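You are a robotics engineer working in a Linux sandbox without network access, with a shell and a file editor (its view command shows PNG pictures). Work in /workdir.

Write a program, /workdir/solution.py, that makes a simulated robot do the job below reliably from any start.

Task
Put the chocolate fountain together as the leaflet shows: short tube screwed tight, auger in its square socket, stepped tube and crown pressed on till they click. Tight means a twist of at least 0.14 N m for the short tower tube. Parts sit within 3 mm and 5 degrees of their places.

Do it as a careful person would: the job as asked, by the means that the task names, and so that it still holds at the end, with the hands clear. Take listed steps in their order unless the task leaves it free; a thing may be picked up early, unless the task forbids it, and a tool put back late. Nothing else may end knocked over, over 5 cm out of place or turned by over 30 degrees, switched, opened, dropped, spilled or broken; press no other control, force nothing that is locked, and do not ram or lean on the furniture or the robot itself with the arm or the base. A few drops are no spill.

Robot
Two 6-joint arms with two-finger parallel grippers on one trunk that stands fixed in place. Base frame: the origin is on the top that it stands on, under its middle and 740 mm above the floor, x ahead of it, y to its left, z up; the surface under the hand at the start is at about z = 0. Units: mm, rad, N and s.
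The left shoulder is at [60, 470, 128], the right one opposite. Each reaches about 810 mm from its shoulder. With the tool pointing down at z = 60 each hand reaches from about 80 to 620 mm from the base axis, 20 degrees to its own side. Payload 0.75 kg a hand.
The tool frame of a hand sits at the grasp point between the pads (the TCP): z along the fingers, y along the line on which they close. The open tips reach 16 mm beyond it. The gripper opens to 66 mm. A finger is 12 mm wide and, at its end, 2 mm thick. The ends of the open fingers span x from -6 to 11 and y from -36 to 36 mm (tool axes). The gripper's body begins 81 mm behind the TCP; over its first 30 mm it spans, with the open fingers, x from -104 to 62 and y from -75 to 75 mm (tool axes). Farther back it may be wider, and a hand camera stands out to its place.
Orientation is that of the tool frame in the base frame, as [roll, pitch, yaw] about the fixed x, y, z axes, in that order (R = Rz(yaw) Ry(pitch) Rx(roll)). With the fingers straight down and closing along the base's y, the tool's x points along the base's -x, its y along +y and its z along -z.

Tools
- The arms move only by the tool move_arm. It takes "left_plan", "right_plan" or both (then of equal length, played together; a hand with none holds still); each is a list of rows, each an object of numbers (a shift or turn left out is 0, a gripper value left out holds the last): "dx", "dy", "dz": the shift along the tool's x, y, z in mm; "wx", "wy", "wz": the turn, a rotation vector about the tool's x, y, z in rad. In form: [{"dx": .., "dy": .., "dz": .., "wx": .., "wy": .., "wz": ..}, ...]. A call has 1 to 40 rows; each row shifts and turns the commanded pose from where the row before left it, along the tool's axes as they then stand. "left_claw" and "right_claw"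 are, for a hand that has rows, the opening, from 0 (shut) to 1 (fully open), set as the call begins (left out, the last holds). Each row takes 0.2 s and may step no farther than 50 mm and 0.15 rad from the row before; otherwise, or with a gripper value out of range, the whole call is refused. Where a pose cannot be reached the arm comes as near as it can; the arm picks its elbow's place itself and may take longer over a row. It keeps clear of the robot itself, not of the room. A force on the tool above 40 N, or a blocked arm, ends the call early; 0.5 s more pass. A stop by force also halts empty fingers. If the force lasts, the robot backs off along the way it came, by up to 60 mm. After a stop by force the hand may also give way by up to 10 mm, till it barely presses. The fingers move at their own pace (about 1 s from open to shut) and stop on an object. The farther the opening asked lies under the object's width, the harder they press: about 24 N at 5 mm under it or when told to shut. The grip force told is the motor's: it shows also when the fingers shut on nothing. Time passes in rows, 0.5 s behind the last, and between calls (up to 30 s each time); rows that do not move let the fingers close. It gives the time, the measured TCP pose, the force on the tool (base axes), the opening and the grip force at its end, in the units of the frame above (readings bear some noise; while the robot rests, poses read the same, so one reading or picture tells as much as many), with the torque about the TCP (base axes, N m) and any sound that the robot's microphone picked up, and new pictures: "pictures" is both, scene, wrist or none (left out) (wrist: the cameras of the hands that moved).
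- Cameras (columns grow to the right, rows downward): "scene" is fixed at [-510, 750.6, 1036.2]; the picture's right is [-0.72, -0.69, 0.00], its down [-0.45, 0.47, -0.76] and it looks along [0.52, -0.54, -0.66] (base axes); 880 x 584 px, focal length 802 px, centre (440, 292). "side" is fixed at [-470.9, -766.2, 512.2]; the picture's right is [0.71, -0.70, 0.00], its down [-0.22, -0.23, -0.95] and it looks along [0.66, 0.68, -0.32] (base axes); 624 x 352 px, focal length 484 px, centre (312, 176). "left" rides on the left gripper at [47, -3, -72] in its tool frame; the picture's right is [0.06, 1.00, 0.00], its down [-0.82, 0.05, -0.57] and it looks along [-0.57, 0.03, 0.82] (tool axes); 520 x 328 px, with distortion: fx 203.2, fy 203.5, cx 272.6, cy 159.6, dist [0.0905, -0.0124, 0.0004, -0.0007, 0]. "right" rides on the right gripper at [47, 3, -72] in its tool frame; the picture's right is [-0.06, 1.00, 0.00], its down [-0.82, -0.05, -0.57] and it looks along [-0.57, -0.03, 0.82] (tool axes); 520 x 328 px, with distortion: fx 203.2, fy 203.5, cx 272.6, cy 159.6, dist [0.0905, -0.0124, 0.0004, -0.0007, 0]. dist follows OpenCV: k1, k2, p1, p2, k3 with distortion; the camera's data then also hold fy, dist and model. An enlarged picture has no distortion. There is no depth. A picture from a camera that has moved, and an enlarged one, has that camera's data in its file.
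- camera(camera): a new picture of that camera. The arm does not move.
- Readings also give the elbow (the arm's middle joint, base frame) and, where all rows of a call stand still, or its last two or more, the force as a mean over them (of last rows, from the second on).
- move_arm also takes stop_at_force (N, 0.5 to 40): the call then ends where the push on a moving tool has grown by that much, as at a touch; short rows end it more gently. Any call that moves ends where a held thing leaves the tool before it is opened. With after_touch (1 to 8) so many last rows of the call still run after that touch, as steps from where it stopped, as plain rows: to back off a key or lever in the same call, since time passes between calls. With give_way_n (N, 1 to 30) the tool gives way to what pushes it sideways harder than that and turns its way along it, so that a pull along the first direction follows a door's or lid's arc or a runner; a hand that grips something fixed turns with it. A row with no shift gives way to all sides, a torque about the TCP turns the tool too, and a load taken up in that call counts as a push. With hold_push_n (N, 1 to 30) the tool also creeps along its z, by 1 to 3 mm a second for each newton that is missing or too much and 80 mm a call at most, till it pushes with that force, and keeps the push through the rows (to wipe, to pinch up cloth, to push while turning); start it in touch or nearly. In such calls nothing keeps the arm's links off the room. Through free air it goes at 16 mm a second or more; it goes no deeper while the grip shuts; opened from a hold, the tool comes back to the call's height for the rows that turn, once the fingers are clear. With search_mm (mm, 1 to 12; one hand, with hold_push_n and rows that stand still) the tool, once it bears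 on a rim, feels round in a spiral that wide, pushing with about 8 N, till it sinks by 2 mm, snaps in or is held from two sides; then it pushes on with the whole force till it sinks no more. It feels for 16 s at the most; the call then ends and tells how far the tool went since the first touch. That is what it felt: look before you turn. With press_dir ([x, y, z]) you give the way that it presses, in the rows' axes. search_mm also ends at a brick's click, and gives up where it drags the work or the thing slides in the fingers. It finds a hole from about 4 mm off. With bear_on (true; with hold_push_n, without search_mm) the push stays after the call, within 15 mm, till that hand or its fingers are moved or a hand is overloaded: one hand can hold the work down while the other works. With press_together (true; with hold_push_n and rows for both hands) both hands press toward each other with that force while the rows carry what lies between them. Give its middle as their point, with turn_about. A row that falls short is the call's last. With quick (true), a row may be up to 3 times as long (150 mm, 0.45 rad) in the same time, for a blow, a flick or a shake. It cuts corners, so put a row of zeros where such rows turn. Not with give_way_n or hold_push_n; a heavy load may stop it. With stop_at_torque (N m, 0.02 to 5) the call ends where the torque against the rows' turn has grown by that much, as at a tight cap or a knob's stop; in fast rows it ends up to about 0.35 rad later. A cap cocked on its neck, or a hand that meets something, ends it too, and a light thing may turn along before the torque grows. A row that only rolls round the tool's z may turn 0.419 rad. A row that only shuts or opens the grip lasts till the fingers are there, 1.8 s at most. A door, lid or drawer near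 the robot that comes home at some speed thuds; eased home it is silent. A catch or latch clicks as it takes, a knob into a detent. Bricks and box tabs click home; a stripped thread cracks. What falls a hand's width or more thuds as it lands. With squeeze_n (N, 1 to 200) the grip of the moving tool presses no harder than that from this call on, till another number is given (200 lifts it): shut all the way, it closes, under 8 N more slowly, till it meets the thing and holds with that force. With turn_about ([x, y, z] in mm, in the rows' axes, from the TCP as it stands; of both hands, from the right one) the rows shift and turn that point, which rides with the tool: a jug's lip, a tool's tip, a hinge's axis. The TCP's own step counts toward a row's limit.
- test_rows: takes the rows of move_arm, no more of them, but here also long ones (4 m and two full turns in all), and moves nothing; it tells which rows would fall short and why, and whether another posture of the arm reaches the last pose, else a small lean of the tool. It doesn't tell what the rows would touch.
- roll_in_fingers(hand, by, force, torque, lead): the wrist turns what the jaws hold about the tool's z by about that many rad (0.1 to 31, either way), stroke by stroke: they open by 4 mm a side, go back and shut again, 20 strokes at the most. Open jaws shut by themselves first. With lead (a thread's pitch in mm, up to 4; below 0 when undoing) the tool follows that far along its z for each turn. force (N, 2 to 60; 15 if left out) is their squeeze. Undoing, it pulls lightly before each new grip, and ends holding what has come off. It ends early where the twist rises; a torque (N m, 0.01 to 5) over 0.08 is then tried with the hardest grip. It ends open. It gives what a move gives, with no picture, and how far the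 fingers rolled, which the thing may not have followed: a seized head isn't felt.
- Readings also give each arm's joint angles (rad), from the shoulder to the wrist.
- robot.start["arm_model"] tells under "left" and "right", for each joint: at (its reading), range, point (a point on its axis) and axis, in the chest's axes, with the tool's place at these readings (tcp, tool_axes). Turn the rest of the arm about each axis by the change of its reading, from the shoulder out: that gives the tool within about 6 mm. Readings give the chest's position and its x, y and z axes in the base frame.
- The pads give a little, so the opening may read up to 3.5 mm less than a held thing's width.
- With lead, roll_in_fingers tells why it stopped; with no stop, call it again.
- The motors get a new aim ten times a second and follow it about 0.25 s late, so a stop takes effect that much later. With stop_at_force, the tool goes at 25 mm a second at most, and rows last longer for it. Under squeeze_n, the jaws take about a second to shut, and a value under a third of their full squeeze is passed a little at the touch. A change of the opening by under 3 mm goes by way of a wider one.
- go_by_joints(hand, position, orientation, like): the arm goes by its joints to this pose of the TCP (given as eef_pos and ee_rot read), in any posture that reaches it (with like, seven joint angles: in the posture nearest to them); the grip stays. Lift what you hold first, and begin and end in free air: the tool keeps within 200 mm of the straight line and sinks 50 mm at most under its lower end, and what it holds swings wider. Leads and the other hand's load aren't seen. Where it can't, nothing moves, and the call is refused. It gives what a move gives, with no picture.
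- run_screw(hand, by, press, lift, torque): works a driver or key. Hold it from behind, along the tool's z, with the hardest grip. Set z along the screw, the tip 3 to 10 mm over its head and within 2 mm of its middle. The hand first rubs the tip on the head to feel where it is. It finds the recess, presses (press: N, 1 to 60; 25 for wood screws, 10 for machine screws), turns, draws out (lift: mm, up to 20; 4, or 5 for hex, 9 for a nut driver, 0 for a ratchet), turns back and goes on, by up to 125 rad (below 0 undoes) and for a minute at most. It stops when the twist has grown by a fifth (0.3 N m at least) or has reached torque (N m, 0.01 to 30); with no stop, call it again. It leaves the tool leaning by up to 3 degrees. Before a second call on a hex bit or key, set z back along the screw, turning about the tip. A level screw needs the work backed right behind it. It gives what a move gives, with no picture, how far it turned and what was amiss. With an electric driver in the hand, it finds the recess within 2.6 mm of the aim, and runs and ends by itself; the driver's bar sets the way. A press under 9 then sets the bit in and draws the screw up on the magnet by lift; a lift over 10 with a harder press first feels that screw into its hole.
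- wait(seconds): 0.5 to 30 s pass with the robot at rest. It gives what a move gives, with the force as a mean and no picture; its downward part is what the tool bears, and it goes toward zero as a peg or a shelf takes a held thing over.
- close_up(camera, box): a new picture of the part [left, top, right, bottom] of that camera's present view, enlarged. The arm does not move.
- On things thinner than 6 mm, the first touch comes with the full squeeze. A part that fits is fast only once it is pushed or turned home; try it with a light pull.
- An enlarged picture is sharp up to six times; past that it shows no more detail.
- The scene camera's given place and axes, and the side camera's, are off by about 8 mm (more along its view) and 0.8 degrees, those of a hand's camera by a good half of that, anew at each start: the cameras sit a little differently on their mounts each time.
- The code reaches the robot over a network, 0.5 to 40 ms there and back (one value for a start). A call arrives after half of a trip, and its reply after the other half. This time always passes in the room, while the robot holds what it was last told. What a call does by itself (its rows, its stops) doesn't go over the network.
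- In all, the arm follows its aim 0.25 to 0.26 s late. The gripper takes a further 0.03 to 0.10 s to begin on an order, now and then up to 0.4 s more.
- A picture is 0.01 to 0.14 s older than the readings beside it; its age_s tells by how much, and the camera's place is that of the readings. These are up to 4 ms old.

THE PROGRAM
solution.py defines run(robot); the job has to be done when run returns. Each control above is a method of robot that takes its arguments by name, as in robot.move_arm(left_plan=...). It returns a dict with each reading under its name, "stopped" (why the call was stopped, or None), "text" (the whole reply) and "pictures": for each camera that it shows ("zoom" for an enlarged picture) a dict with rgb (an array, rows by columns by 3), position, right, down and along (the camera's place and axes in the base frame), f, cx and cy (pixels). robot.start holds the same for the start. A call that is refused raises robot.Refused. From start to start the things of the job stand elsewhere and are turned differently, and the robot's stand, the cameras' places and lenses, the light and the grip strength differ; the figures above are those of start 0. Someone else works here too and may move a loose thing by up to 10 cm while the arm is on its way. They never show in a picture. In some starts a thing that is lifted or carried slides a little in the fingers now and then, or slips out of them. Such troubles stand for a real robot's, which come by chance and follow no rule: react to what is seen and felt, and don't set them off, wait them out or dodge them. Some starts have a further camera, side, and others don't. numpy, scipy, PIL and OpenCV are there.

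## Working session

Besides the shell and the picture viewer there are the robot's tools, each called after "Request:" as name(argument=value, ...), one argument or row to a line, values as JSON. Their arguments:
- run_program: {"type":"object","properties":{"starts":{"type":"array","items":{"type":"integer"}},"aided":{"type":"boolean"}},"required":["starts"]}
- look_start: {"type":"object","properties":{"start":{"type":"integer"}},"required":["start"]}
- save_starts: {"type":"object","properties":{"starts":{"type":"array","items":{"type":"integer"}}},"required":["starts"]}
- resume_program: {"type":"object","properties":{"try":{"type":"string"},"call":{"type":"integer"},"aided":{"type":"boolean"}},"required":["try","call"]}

Start 0 reads:
time_s: 0.0
left_eef_pos: [286.5, 27.1, 245.4]
left_ee_rot: [3.121, -0.011, 3.137]
left_ft_force: [1.3, 0.4, 1.6]
left_wrist_torque: [-0.02, 0.01, -0.02]
left_grip_width: 66.0
left_grasp_force: 0.2
left_joint angles: [1.098, 0.616, 0.0, 0.592, 0.0, 1.958, 1.091]
left_elbow: [160.9, 271.8, 338.1]
right_eef_pos: [304.7, -287.0, 345.4]
right_ee_rot: [-3.129, -0.012, -3.136]
right_ft_force: [-0.6, -0.3, 0.0]
right_wrist_torque: [0.02, -0.01, -0.03]
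right_grip_width: 66.0
right_grasp_force: 0.1
right_joint angles: [0.642, -0.094, 0.0, 1.279, -0.002, 1.974, 0.637]
right_elbow: [84.9, -451.1, 432.1]
chest position: [0.0, 0.1, 128.2]
chest axes: [[1.0, 0.0004, 0.0], [-0.0004, 1.0, 0.0], [0.0, 0.0, 1.0]]
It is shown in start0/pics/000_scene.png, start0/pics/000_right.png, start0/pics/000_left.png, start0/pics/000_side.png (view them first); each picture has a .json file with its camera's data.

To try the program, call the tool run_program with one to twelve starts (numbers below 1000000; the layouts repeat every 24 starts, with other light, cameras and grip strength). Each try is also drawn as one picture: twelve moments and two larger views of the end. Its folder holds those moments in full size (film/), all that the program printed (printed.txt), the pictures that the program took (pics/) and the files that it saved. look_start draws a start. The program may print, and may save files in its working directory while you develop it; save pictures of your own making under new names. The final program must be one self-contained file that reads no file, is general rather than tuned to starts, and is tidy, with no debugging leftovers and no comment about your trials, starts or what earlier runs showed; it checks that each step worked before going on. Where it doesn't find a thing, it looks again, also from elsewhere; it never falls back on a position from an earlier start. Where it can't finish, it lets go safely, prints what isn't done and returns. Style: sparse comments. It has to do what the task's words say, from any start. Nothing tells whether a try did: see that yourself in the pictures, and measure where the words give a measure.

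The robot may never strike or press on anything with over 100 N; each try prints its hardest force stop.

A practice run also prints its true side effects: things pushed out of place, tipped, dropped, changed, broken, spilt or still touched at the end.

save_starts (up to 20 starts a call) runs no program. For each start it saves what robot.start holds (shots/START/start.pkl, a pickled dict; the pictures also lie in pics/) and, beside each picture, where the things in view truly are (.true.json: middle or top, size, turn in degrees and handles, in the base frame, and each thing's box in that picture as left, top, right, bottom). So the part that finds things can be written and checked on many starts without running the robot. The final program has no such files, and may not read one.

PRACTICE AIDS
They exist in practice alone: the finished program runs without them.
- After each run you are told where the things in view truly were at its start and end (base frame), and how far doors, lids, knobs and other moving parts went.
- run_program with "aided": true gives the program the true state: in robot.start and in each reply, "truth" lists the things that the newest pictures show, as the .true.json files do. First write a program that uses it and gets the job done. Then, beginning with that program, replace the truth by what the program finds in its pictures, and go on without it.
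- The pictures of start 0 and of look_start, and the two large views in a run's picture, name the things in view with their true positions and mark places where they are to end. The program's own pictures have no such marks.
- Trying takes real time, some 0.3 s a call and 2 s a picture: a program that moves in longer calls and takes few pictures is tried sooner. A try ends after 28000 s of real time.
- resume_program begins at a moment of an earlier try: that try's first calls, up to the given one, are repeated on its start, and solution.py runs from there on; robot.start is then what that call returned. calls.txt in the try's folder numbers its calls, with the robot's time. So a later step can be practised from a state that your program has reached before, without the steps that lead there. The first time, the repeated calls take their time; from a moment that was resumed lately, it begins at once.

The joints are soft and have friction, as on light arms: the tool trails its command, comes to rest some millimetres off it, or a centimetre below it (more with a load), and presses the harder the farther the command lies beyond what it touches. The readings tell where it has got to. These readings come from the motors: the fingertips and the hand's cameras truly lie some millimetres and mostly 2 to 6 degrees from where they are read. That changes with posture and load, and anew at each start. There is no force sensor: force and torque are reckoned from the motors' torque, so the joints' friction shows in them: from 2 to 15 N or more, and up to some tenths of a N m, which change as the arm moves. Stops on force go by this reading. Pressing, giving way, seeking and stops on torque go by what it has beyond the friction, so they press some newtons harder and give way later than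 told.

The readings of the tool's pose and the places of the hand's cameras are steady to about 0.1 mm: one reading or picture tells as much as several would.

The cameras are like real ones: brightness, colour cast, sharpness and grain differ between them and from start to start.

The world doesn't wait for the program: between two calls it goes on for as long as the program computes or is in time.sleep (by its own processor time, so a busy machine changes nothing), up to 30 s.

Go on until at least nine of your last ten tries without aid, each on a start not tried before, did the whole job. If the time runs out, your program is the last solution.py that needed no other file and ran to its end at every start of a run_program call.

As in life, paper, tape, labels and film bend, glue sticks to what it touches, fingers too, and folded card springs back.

```bash
cd /workdir; ls -laR . | head -50; cat start0/pics/*.json; nproc; free -g; python3 -c "import numpy, scipy, cv2, PIL; print(numpy.__version__, scipy.__version__, cv2.__version__, PIL.__version__)"
```

```text
.:
total 16
drwxr-xr-x  4 agent agent 4096 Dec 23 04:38 .
drwxr-xr-x 22 root  root  4096 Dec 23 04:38 ..
drwxr-xr-x  2 agent agent 4096 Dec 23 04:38 pics
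drwxr-xr-x  3 agent agent 4096 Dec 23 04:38 start0

./pics:
total 8
drwxr-xr-x 2 agent agent 4096 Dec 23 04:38 .
drwxr-xr-x 4 agent agent 4096 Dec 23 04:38 ..

./start0:
total 12
drwxr-xr-x 3 agent agent 4096 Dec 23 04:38 .
drwxr-xr-x 4 agent agent 4096 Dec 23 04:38 ..
drwxr-xr-x 2 agent agent 4096 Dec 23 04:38 pics

./start0/pics:
total 1444
drwxr-xr-x 2 agent agent   4096 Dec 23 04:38 .
drwxr-xr-x 3 agent agent   4096 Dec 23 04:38 ..
-rw-r--r-- 1 agent agent    271 Jan  1  1970 000_left.json
-rw-r--r-- 1 agent agent 224997 Jan  1  1970 000_left.png
-rw-r--r-- 1 agent agent    275 Jan  1  1970 000_right.json
-rw-r--r-- 1 agent agent 189859 Jan  1  1970 000_right.png
-rw-r--r-- 1 agent agent    195 Jan  1  1970 000_scene.json
-rw-r--r-- 1 agent agent 701993 Jan  1  1970 000_scene.png
-rw-r--r-- 1 agent agent    196 Jan  1  1970 000_side.json
-rw-r--r-- 1 agent agent 330629 Jan  1  1970 000_side.png
{"position": [239.7, 23.5, 316.3], "right": [-0.053, 0.9983, 0.0218], "down": [0.8231, 0.0313, 0.567], "along": [0.5655, 0.0479, -0.8234], "f": 203.2, "cx": 272.6, "cy": 159.6, "fy": 203.5, "dist": [0.0905, -0.0124, 0.0004, -0.0007, 0], "model": "radial", "age_s": 0.041}{"position": [257.7, -283.3, 417.6], "right": [0.0551, 0.9984, -0.0126], "down": [0.8242, -0.0383, 0.565], "along": [0.5635, -0.0415, -0.825], "f": 203.2, "cx": 272.6, "cy": 159.6, "fy": 203.5, "dist": [0.0905, -0.0124, 0.0004, -0.0007, 0], "model": "radial", "age_s": 0.041}{"position": [-510.0, 750.6, 1036.2], "right": [-0.7202, -0.6938, 0.0], "down": [-0.4547, 0.472, -0.7553], "along": [0.524, -0.544, -0.6554], "f": 802.3, "cx": 440.0, "cy": 292.0, "age_s": 0.019}{"position": [-470.9, -766.2, 512.2], "right": [0.7146, -0.6996, 0.0], "down": [-0.2224, -0.2272, -0.9481], "along": [0.6633, 0.6775, -0.318], "f":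 483.6, "cx": 312.0, "cy": 176.0, "age_s": 0.029}2
               total        used        free      shared  buff/cache   available
Mem:               3           0           3           0           0           3
Swap:              0           0           0
2.3.5 1.16.1 4.12.0 12.3.0
```

View /workdir/start0/pics/000_scene.png

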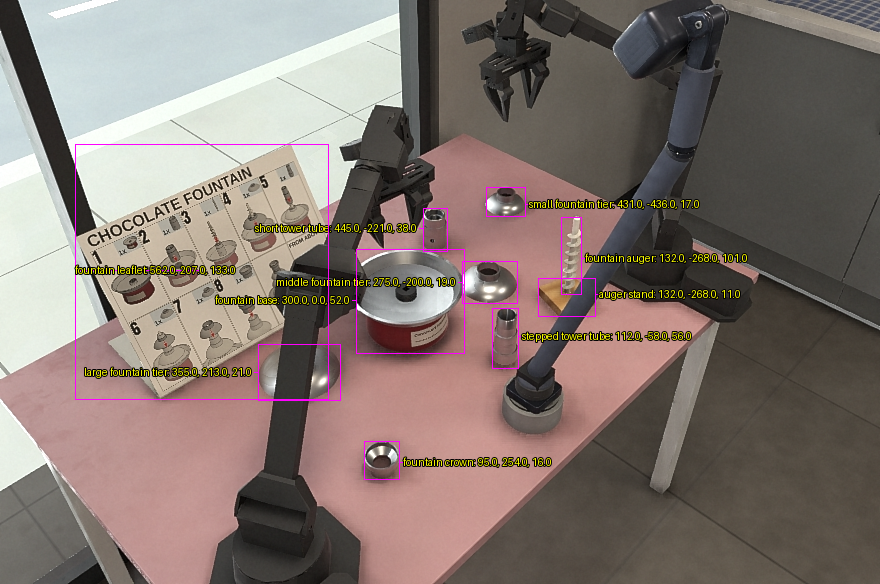

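View /workdir/start0/pics/000_right.png

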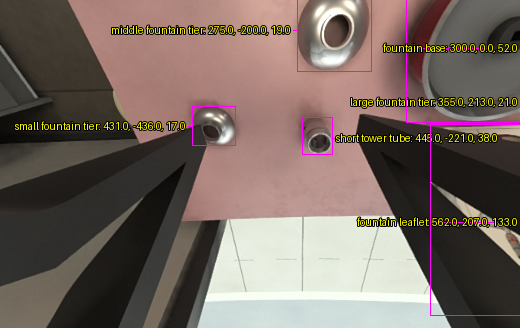

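View /workdir/start0/pics/000_left.png

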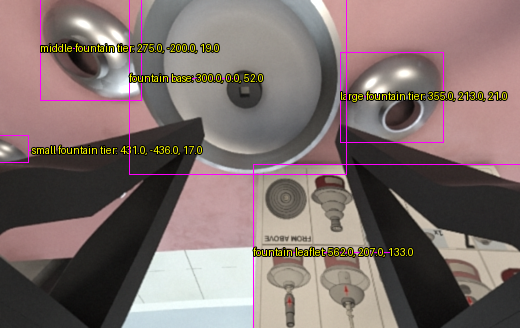

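View /workdir/start0/pics/000_side.png

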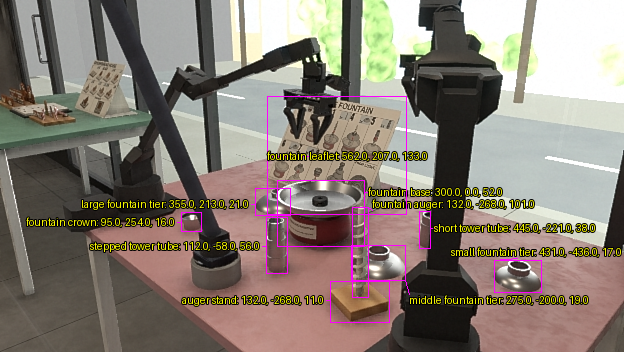

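Request:
save_starts(
  starts=[0,1,2,3,4,5,6,7,8,9,10,11],
)

```text
shots/0: start.pkl, pics/000_scene.true.json, pics/000_right.true.json, pics/000_left.true.json, pics/000_side.true.json
shots/1: start.pkl, pics/000_scene.true.json, pics/000_right.true.json, pics/000_left.true.json, pics/000_side.true.json
shots/2: start.pkl, pics/000_scene.true.json, pics/000_right.true.json, pics/000_left.true.json, pics/000_side.true.json
shots/3: start.pkl, pics/000_scene.true.json, pics/000_right.true.json, pics/000_left.true.json, pics/000_side.true.json
shots/4: start.pkl, pics/000_scene.true.json, pics/000_right.true.json, pics/000_left.true.json, pics/000_side.true.json
shots/5: start.pkl, pics/000_scene.true.json, pics/000_right.true.json, pics/000_left.true.json, pics/000_side.true.json
shots/6: start.pkl, pics/000_scene.true.json, pics/000_right.true.json, pics/000_left.true.json, pics/000_side.true.json
shots/7: start.pkl, pics/000_scene.true.json, pics/000_right.true.json, pics/000_left.true.json, pics/000_side.true.json
shots/8: start.pkl, pics/000_scene.true.json, pics/000_right.true.json, pics/000_left.true.json, pics/000_side.true.json
shots/9: start.pkl, pics/000_scene.true.json, pics/000_right.true.json, pics/000_left.true.json, pics/000_side.true.json
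shots/10: start.pkl, pics/000_scene.true.json, pics/000_right.true.json, pics/000_left.true.json, pics/000_side.true.json
shots/11: start.pkl, pics/000_scene.true.json, pics/000_right.true.json, pics/000_left.true.json, pics/000_side.true.json
```

```bash
cd /workdir; cat > solution.py <<'EOF'
import pickle
def run(robot):
    s = robot.start
    print([k for k in s])
    for k,v in s.items():
        if k not in ('pictures',): print(k, v)
    print(dir(robot))
    r = robot.close_up(camera='scene', box=[70,140,340,400])
    print(r['text'])
    r = robot.close_up(camera='scene', box=[75,170,215,330])
    r = robot.close_up(camera='scene', box=[190,140,335,300])
    r = robot.close_up(camera='scene', box=[120,270,280,400])
    r = robot.close_up(camera='scene', box=[350,190,530,380])
    r = robot.close_up(camera='scene', box=[480,190,620,380])
    r = robot.close_up(camera='left', box=[200,50,290,130])
    r = robot.close_up(camera='side', box=[250,170,450,330])
    print({k:(v if k!='rgb' else v.shape) for k,v in r['pictures']['zoom'].items()})
EOF
```

```text
(no output)
```

Request:
run_program(
  starts=[0],
  aided=true,
)

```text
start 0: the program ran to its end; ended at 0 s after 8 calls; force stops 0; side effects: none; picture: runs/002_start0/film.png
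truly, at the start (base frame, mm): fountain auger middle [132.0, -268.0, 101.0], turned -108.0 degrees; large fountain tier middle [355.0, 213.0, 21.0], turned 3.0 degrees; middle fountain tier middle [275.0, -200.0, 19.0], turned -163.0 degrees; small fountain tier middle [431.0, -436.0, 17.0], turned 7.0 degrees; short tower tube middle [445.0, -221.0, 38.0], turned 94.0 degrees; stepped tower tube middle [112.0, -58.0, 56.0], turned -27.0 degrees; fountain crown middle [95.0, 254.0, 16.0], turned 42.0 degrees; fountain base middle [300.0, 0.0, 52.0], turned -90.0 degrees; fountain leaflet middle [562.0, 207.0, 133.0], turned -92.0 degrees; auger stand middle [132.0, -268.0, 11.0], turned -108.0 degrees
truly, at the end (base frame, mm): fountain auger middle [132.0, -268.0, 101.0], turned -108.0 degrees; large fountain tier middle [355.0, 213.0, 21.0], turned 3.0 degrees; middle fountain tier middle [275.0, -200.0, 19.0], turned -163.0 degrees; small fountain tier middle [431.0, -436.0, 17.0], turned 7.0 degrees; short tower tube middle [445.0, -221.0, 38.0], turned 94.0 degrees; stepped tower tube middle [112.0, -58.0, 56.0], turned -27.0 degrees; fountain crown middle [95.0, 254.0, 16.0], turned 42.0 degrees; fountain base middle [300.0, 0.0, 52.0], turned -90.0 degrees; fountain leaflet middle [562.0, 207.0, 133.0], turned -92.0 degrees; auger stand middle [132.0, -268.0, 11.0], turned -108.0 degrees
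'size': [420.0, 193.0, 265.0], 'yaw': -92.0, 'tilt': 0, 'foot_top_z': [0.0, 265.0]}, {'name': 'auger stand', 'centre': [132.0, -268.0, 11.0], 'size': [80.0, 80.0, 21.0], 'yaw': -108.0, 'tilt': 0, 'foot_top_z': [0.0, 21.0]}]
arm_model {'left': {'at': [1.09781, 0.6161, 0.0, 0.59202, 0.00052, 1.95791, 1.09101], 'range': [[-3.05433, 3.05433], [-1.81514, 1.22173], [0.0, 0.0], [0.03491, 3.10669], [-3.05433, 3.05433], [-1.8326, 2.19911], [-3.05433, 3.05433]], 'point': [[60.0, 470.0, -48.0], [60.0, 470.0, 0.0], [60.0, 470.0, 0.0], [161.1, 272.4, 210.5], [246.3, 105.9, 281.4], [288.9, 22.7, 316.9], [287.7, 25.0, 212.2]], 'axis': [[0.0, 0.0, -1.0], [0.8902, 0.4555, 0.0], [0.0, 0.0, 0.0], [0.8902, 0.4555, 0.0], [-0.4259, 0.8323, -0.3548], [0.8903, 0.4553, -0.0004], [0.0115, -0.0215, 0.9997]], 'slides': [False, False, False, False, False, False, False], 'tcp': [286.6, 27.0, 117.2], 'tool_axes': [[-0.9999, 0.0062, 0.0108], [0.0064, 0.9997, 0.0215], [-0.0107, 0.0215, -0.9997]]}, 'right': {'at': [0.64263, -0.0946, 0.0, 1.27933, -0.00105, 1.97467, 0.63617], 'range': [[-3.05433, 3.05433], [-1.81514, 1.22173], [0.0, 0.0], [0.03491, 3.10669], [-3.05433, 3.05433], [-1.8326, 2.19911], [-3.05433, 3.05433]], 'point': [[60.0, -470.0, -48.0], [60.0, -470.0, 0.0], [60.0, -470.0, 0.0], [84.8, -451.4, 304.3], [233.1, -340.4, 379.6], [307.3, -284.9, 417.2], [305.8, -286.1, 312.5]], 'axis': [[0.0, 0.0, 1.0], [-0.5994, 0.8005, 0.0], [0.0, 0.0, 0.0], [-0.5994, 0.8005, 0.0], [0.7416, 0.5553, 0.3764], [-0.599, 0.8007, -0.001], [-0.0137, -0.0115, -0.9998]], 'slides': [False, False, False, False, False, False, False], 'tcp': [304.6, -287.2, 217.5], 'tool_axes': [[-0.9999, -0.0052, 0.013], [-0.0054, 0.9999, -0.0115], [-0.0129, -0.0115, -0.9999]]}}
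['Refused', '__class__', '__delattr__', '__dict__', '__dir__', '__doc__', '__eq__', '__firstlineno__', '__format__', '__ge__', '__getattr__', '__getattribute__', '__getstate__', '__gt__', '__hash__', '__init__', '__init_subclass__', '__le__', '__lt__', '__module__', '__ne__', '__new__', '__reduce__', '__reduce_ex__', '__repr__', '__setattr__', '__sizeof__', '__static_attributes__', '__str__', '__subclasshook__', '__weakref__', '_answer', '_n', 'start']
2.25 times; it has an f, cx and cy of its own
{'position': array([-470.9, -766.2,  512.2]), 'right': array([ 0.7146, -0.6996,  0.    ]), 'down': array([-0.2224, -0.2272, -0.9481]), 'along': array([ 0.6633,  0.6775, -0.318 ]), 'f': 1063.8, 'cx': 228.4, 'cy': 13.2, 'age_s': 0.034, 'rgb': (352, 624, 3)}
```

```bash
cd /workdir; ls -R runs | head -50; cat runs/002_start0/printed.txt | cut -c1-2500; cat runs/002_start0/calls.txt; cat shots/0/pics/000_scene.true.json
```

```text
runs:
002_start0

runs/002_start0:
calls.txt
film
film.png
pics
printed.txt
solution.py

runs/002_start0/film:
00_0s.png
01_0s.png
02_0s.png
03_0s.png
04_0s.png
05_0s.png
06_0s.png
07_0s.png
08_0s.png
09_0s.png
10_0s.png
11_0s.png

runs/002_start0/pics:
000_left.json
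000_left.png
000_right.json
000_right.png
000_scene.json
000_scene.png
000_side.json
000_side.png
001_zoom.json
001_zoom.png
002_zoom.json
002_zoom.png
003_zoom.json
003_zoom.png
004_zoom.json
004_zoom.png
005_zoom.json
005_zoom.png
006_zoom.json
006_zoom.png
007_zoom.json
007_zoom.png
008_zoom.json
008_zoom.png
['stopped', 'text', 'time_s', 'left_eef_pos', 'left_ee_rot', 'left_ft_force', 'left_wrist_torque', 'left_grip_width', 'left_grasp_force', 'left_joint angles', 'left_elbow', 'right_eef_pos', 'right_ee_rot', 'right_ft_force', 'right_wrist_torque', 'right_grip_width', 'right_grasp_force', 'right_joint angles', 'right_elbow', 'chest position', 'chest axes', 'truth', 'pictures', 'arm_model']
stopped None
text time_s: 0.0
left_eef_pos: [286.5, 27.1, 245.4]
left_ee_rot: [3.121, -0.011, 3.137]
left_ft_force: [1.3, 0.4, 1.6]
left_wrist_torque: [-0.02, 0.01, -0.02]
left_grip_width: 66.0
left_grasp_force: 0.2
left_joint angles: [1.098, 0.616, 0.0, 0.592, 0.0, 1.958, 1.091]
left_elbow: [160.9, 271.8, 338.1]
right_eef_pos: [304.7, -287.0, 345.4]
right_ee_rot: [-3.129, -0.012, -3.136]
right_ft_force: [-0.6, -0.3, 0.0]
right_wrist_torque: [0.02, -0.01, -0.03]
right_grip_width: 66.0
right_grasp_force: 0.1
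right_joint angles: [0.642, -0.094, 0.0, 1.279, -0.002, 1.974, 0.637]
right_elbow: [84.9, -451.1, 432.1]
chest position: [0.0, 0.1, 128.2]
chest axes: [[1.0, 0.0004, 0.0], [-0.0004, 1.0, 0.0], [0.0, 0.0, 1.0]]
time_s 0.0
left_eef_pos [286.5, 27.1, 245.4]
left_ee_rot [3.121, -0.011, 3.137]
left_ft_force [1.3, 0.4, 1.6]
left_wrist_torque [-0.02, 0.01, -0.02]
left_grip_width 66.0
left_grasp_force 0.2
left_joint angles [1.098, 0.616, 0.0, 0.592, 0.0, 1.958, 1.091]
left_elbow [160.9, 271.8, 338.1]
right_eef_pos [304.7, -287.0, 345.4]
right_ee_rot [-3.129, -0.012, -3.136]
right_ft_force [-0.6, -0.3, 0.0]
right_wrist_torque [0.02, -0.01, -0.03]
right_grip_width 66.0
right_grasp_force 0.1
right_joint angles [0.642, -0.094, 0.0, 1.279, -0.002, 1.974, 0.637]
right_elbow [84.9, -451.1, 432.1]
chest position [0.0, 0.1, 128.2]
chest axes [[1.0, 0.0004, 0.0], [-0.0004, 1.0, 0.0], [0.0, 0.0, 1.0]]
truth [{'name': 'fountain auger', 'centre': [132.0, -268.0, 101.0], 'size': [25.0, 25.0, 191.0], 'yaw': -108.0, 'tilt': 0, 'foot_top_z': [5.0, 196.0]}, {'name': 'large fountain tier', 'centre': [355.0, 213.0, 21.0], 'size': [144.0, 144.0, 42.0], 'yaw': 3.0, 'tilt': 0, 'foot_top_z': [0.0, 42.0]}, {'name': 'middle fountain tier', 'centre': [275.0, -200.0, 19.0], 'size': [116.0, 116.0, 38.0], 'yaw': -163.0, 'tilt': 0, 'foot_top_z': [0.0, 38.0]}, {'name': 'small fountain tier', 'centre': [431.0, -436.0, 17.0], 'size': [90.0, 90.0, 34.0], 'yaw': 7.0, 'tilt': 0, 'foot_top_z': [0.0, 34.0]}, {'name': 'short tower tube', 'centre': [445.0, -221.0, 38.0], 'size': [50.0, 50.0, 75.0], 'yaw': 94.0, 'tilt': 0, 'foot_top_z': [0.0, 75.0]}, {'name': 'stepped tower tube', 'centre': [112.0, -58.0, 56.0], 'size': [45.0, 45.0, 112.0], 'yaw': -27.0, 'tilt': 0, 'foot_top_z': [0.0, 112.0]}, {'name': 'fountain crown',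 'centre': [95.0, 254.0, 16.0], 'size': [54.0, 54.0, 32.0], 'yaw': 42.0, 'tilt': 0, 'foot_top_z': [0.0, 32.0]}, {'name': 'fountain base', 'centre': [300.0, 0.0, 52.0], 'size': [208.0, 203.0, 104.0], 'yaw': -90.0, 'tilt': 0, 'foot_top_z': [0.0, 104.0]}, {'name': 'fountain leaflet', 'centre': [562.0, 207.0, 133.0], 'size': [420.0, 193.0, 265.0], 'yaw': -92.0, 'tilt': 0, 'foot_top_z': [0.0, 265.0]}, {'name': 'auger stand', 'centre': [132.0, -268.0, 11.0], 'size': [80.0, 80.0, 21.0], 'yaw': -108.0, 'tilt': 0, 'foot_top_z': [0.0, 21.0]}]
arm_model {'left': {'at': [1.09781, 0.6161, 0.0, 0.59202, 0.00052, 1.95791, 1.09101], 'range': [[-3.05433, 3.05433], [-1.81514, 1.22173], [0.0, 0.0], [0.03491, 3.10669], [-3.05433, 3.05433], [-1.8326, 2.19911], [-3.05433, 3.05433]], 'point': [[60.0, 470.0, -48.0], [60.0, 470.0, 0.0], [60.0, 470.0, 0.0], [161.1, 272.4, 210.5], [246.3, 105.9, 281.4], [288.9, 22.7, 316.9], [287.7, 25.0, 212.2]], 'axis': [[0.0, 0.0, -1.0], [0.8902, 0.4555, 0.0], [0.0, 0.0, 0.0], [0.8902, 0.4555, 0.0], [-0.4259, 0.8323, -0.3548], [0.8903, 0.4553, -0.0004], [0.0115, -0.0215, 0.9997]], 'slides': [False, False, False, False, False, False, False], 'tcp': [286.6, 27.0, 117.2], 'tool_axes': [[-0.9999, 0.0062, 0.0108], [0.0064, 0.9997, 0.0215], [-0.0107, 0.0215, -0.9997]]}, 'right': {'at': [0.64263, -0.0946, 0.0, 1.27933, -0.00105, 1.97467, 0.63617], 'range': [[-3.05433, 3.05433], [-1.81514, 1.22173], [0.0, 0.0], [0.03491, 3.10669], [-3.05433, 3.05433], [-1.8326, 2.19911], [-3.05433, 3.05433]], 'point': [[60.0, -470.0, -48.0], [60.0, -470.0, 0.0], [60.0, -470.0, 0.0], [84.8, -451.4, 304.3], [233.1, -340.4, 379.6], [307.3, -284.9, 417.2], [305.8, -286.1, 312.5]], 'axis': [[0.0, 0.0, 1.0], [-0.5994, 0.8005, 0.0], [0.0, 0.0, 0.0], [-0.5994, 0.8005, 0.0], [0.7416, 0.5553, 0.3764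], [-0.599, 0.8007, -0.001], [-0.0137, -0.0115, -0.9998]], 'slides': [False, False, False, False, False, False, False], 'tcp': [304.6, -287.2, 217.5], 'tool_axes': [[-0.9999, -0.0052, 0.013], [-0.0054, 0.9999, -0.0115], [-0.0129, -0.0115, -0.9999]]}}
['Refused', '__class__', '__delattr__', '__dict__', '__dir__', '__doc__', '__eq__', '__firstlineno__', '__format__', '__ge__', '__getattr__', '__getattribute__', '__getstate__', '__gt__', '__hash__', '__init__', '__init_subclass__', '__le__', '__lt__', '__module__', '__ne__', '__new__', '__reduce__', '__reduce_ex__', '__repr__', '__setattr__', '__sizeof__', '__static_attributes__', '__str__', '__subclasshook__', '__weakref__', '_answer', '_n', 'start']
2.25 times; it has an f, cx and cy of its own
{'position': array([-470.9, -766.2,  512.2]), 'right': array([ 0.7146, -0.6996,  0.    ]), 'down': array([-0.2224, -0.2272, -0.9481]), 'along': array([ 0.6633,  0.6775, -0.318 ]), 'f': 1063.8, 'cx': 228.4, 'cy': 13.2, 'age_s': 0.034, 'rgb': (352, 624, 3)}
1 0.1 s close_up
2 0.1 s close_up
3 0.1 s close_up
4 0.2 s close_up
5 0.2 s close_up
6 0.3 s close_up
7 0.3 s close_up
8 0.4 s close_up
{"time_s": 0.0, "things": [{"name": "fountain auger", "centre": [132.0, -268.0, 101.0], "size": [25.0, 25.0, 191.0], "yaw": -108.0, "tilt": 0, "foot_top_z": [5.0, 196.0], "box": [561, 217, 581, 294]}, {"name": "large fountain tier", "centre": [355.0, 213.0, 21.0], "size": [144.0, 144.0, 42.0], "yaw": 3.0, "tilt": 0, "foot_top_z": [0.0, 42.0], "box": [258, 344, 340, 400]}, {"name": "middle fountain tier", "centre": [275.0, -200.0, 19.0], "size": [116.0, 116.0, 38.0], "yaw": -163.0, "tilt": 0, "foot_top_z": [0.0, 38.0], "box": [462, 261, 517, 303]}, {"name": "small fountain tier", "centre": [431.0, -436.0, 17.0], "size": [90.0, 90.0, 34.0], "yaw": 7.0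, "tilt": 0, "foot_top_z": [0.0, 34.0], "box": [486, 187, 525, 216]}, {"name": "short tower tube", "centre": [445.0, -221.0, 38.0], "size": [50.0, 50.0, 75.0], "yaw": 94.0, "tilt": 0, "foot_top_z": [0.0, 75.0], "box": [423, 208, 447, 251]}, {"name": "stepped tower tube", "centre": [112.0, -58.0, 56.0], "size": [45.0, 45.0, 112.0], "yaw": -27.0, "tilt": 0, "foot_top_z": [0.0, 112.0], "box": [492, 308, 518, 368]}, {"name": "fountain crown", "centre": [95.0, 254.0, 16.0], "size": [54.0, 54.0, 32.0], "yaw": 42.0, "tilt": 0, "foot_top_z": [0.0, 32.0], "box": [364, 441, 399, 479]}, {"name": "fountain base", "centre": [300.0, 0.0, 52.0], "size": [208.0, 203.0, 104.0], "yaw": -90.0, "tilt": 0, "foot_top_z": [0.0, 104.0], "box": [356, 249, 464, 353]}, {"name": "fountain leaflet", "centre": [562.0, 207.0, 133.0], "size": [420.0, 193.0, 265.0], "yaw": -92.0, "tilt": 0, "foot_top_z": [0.0, 265.0], "box": [75, 144, 328, 399]}, {"name": "auger stand", "centre": [132.0, -268.0, 11.0], "size": [80.0, 80.0, 21.0], "yaw": -108.0, "tilt": 0, "foot_top_z": [0.0, 21.0], "box": [538, 278, 595, 316]}]}
```

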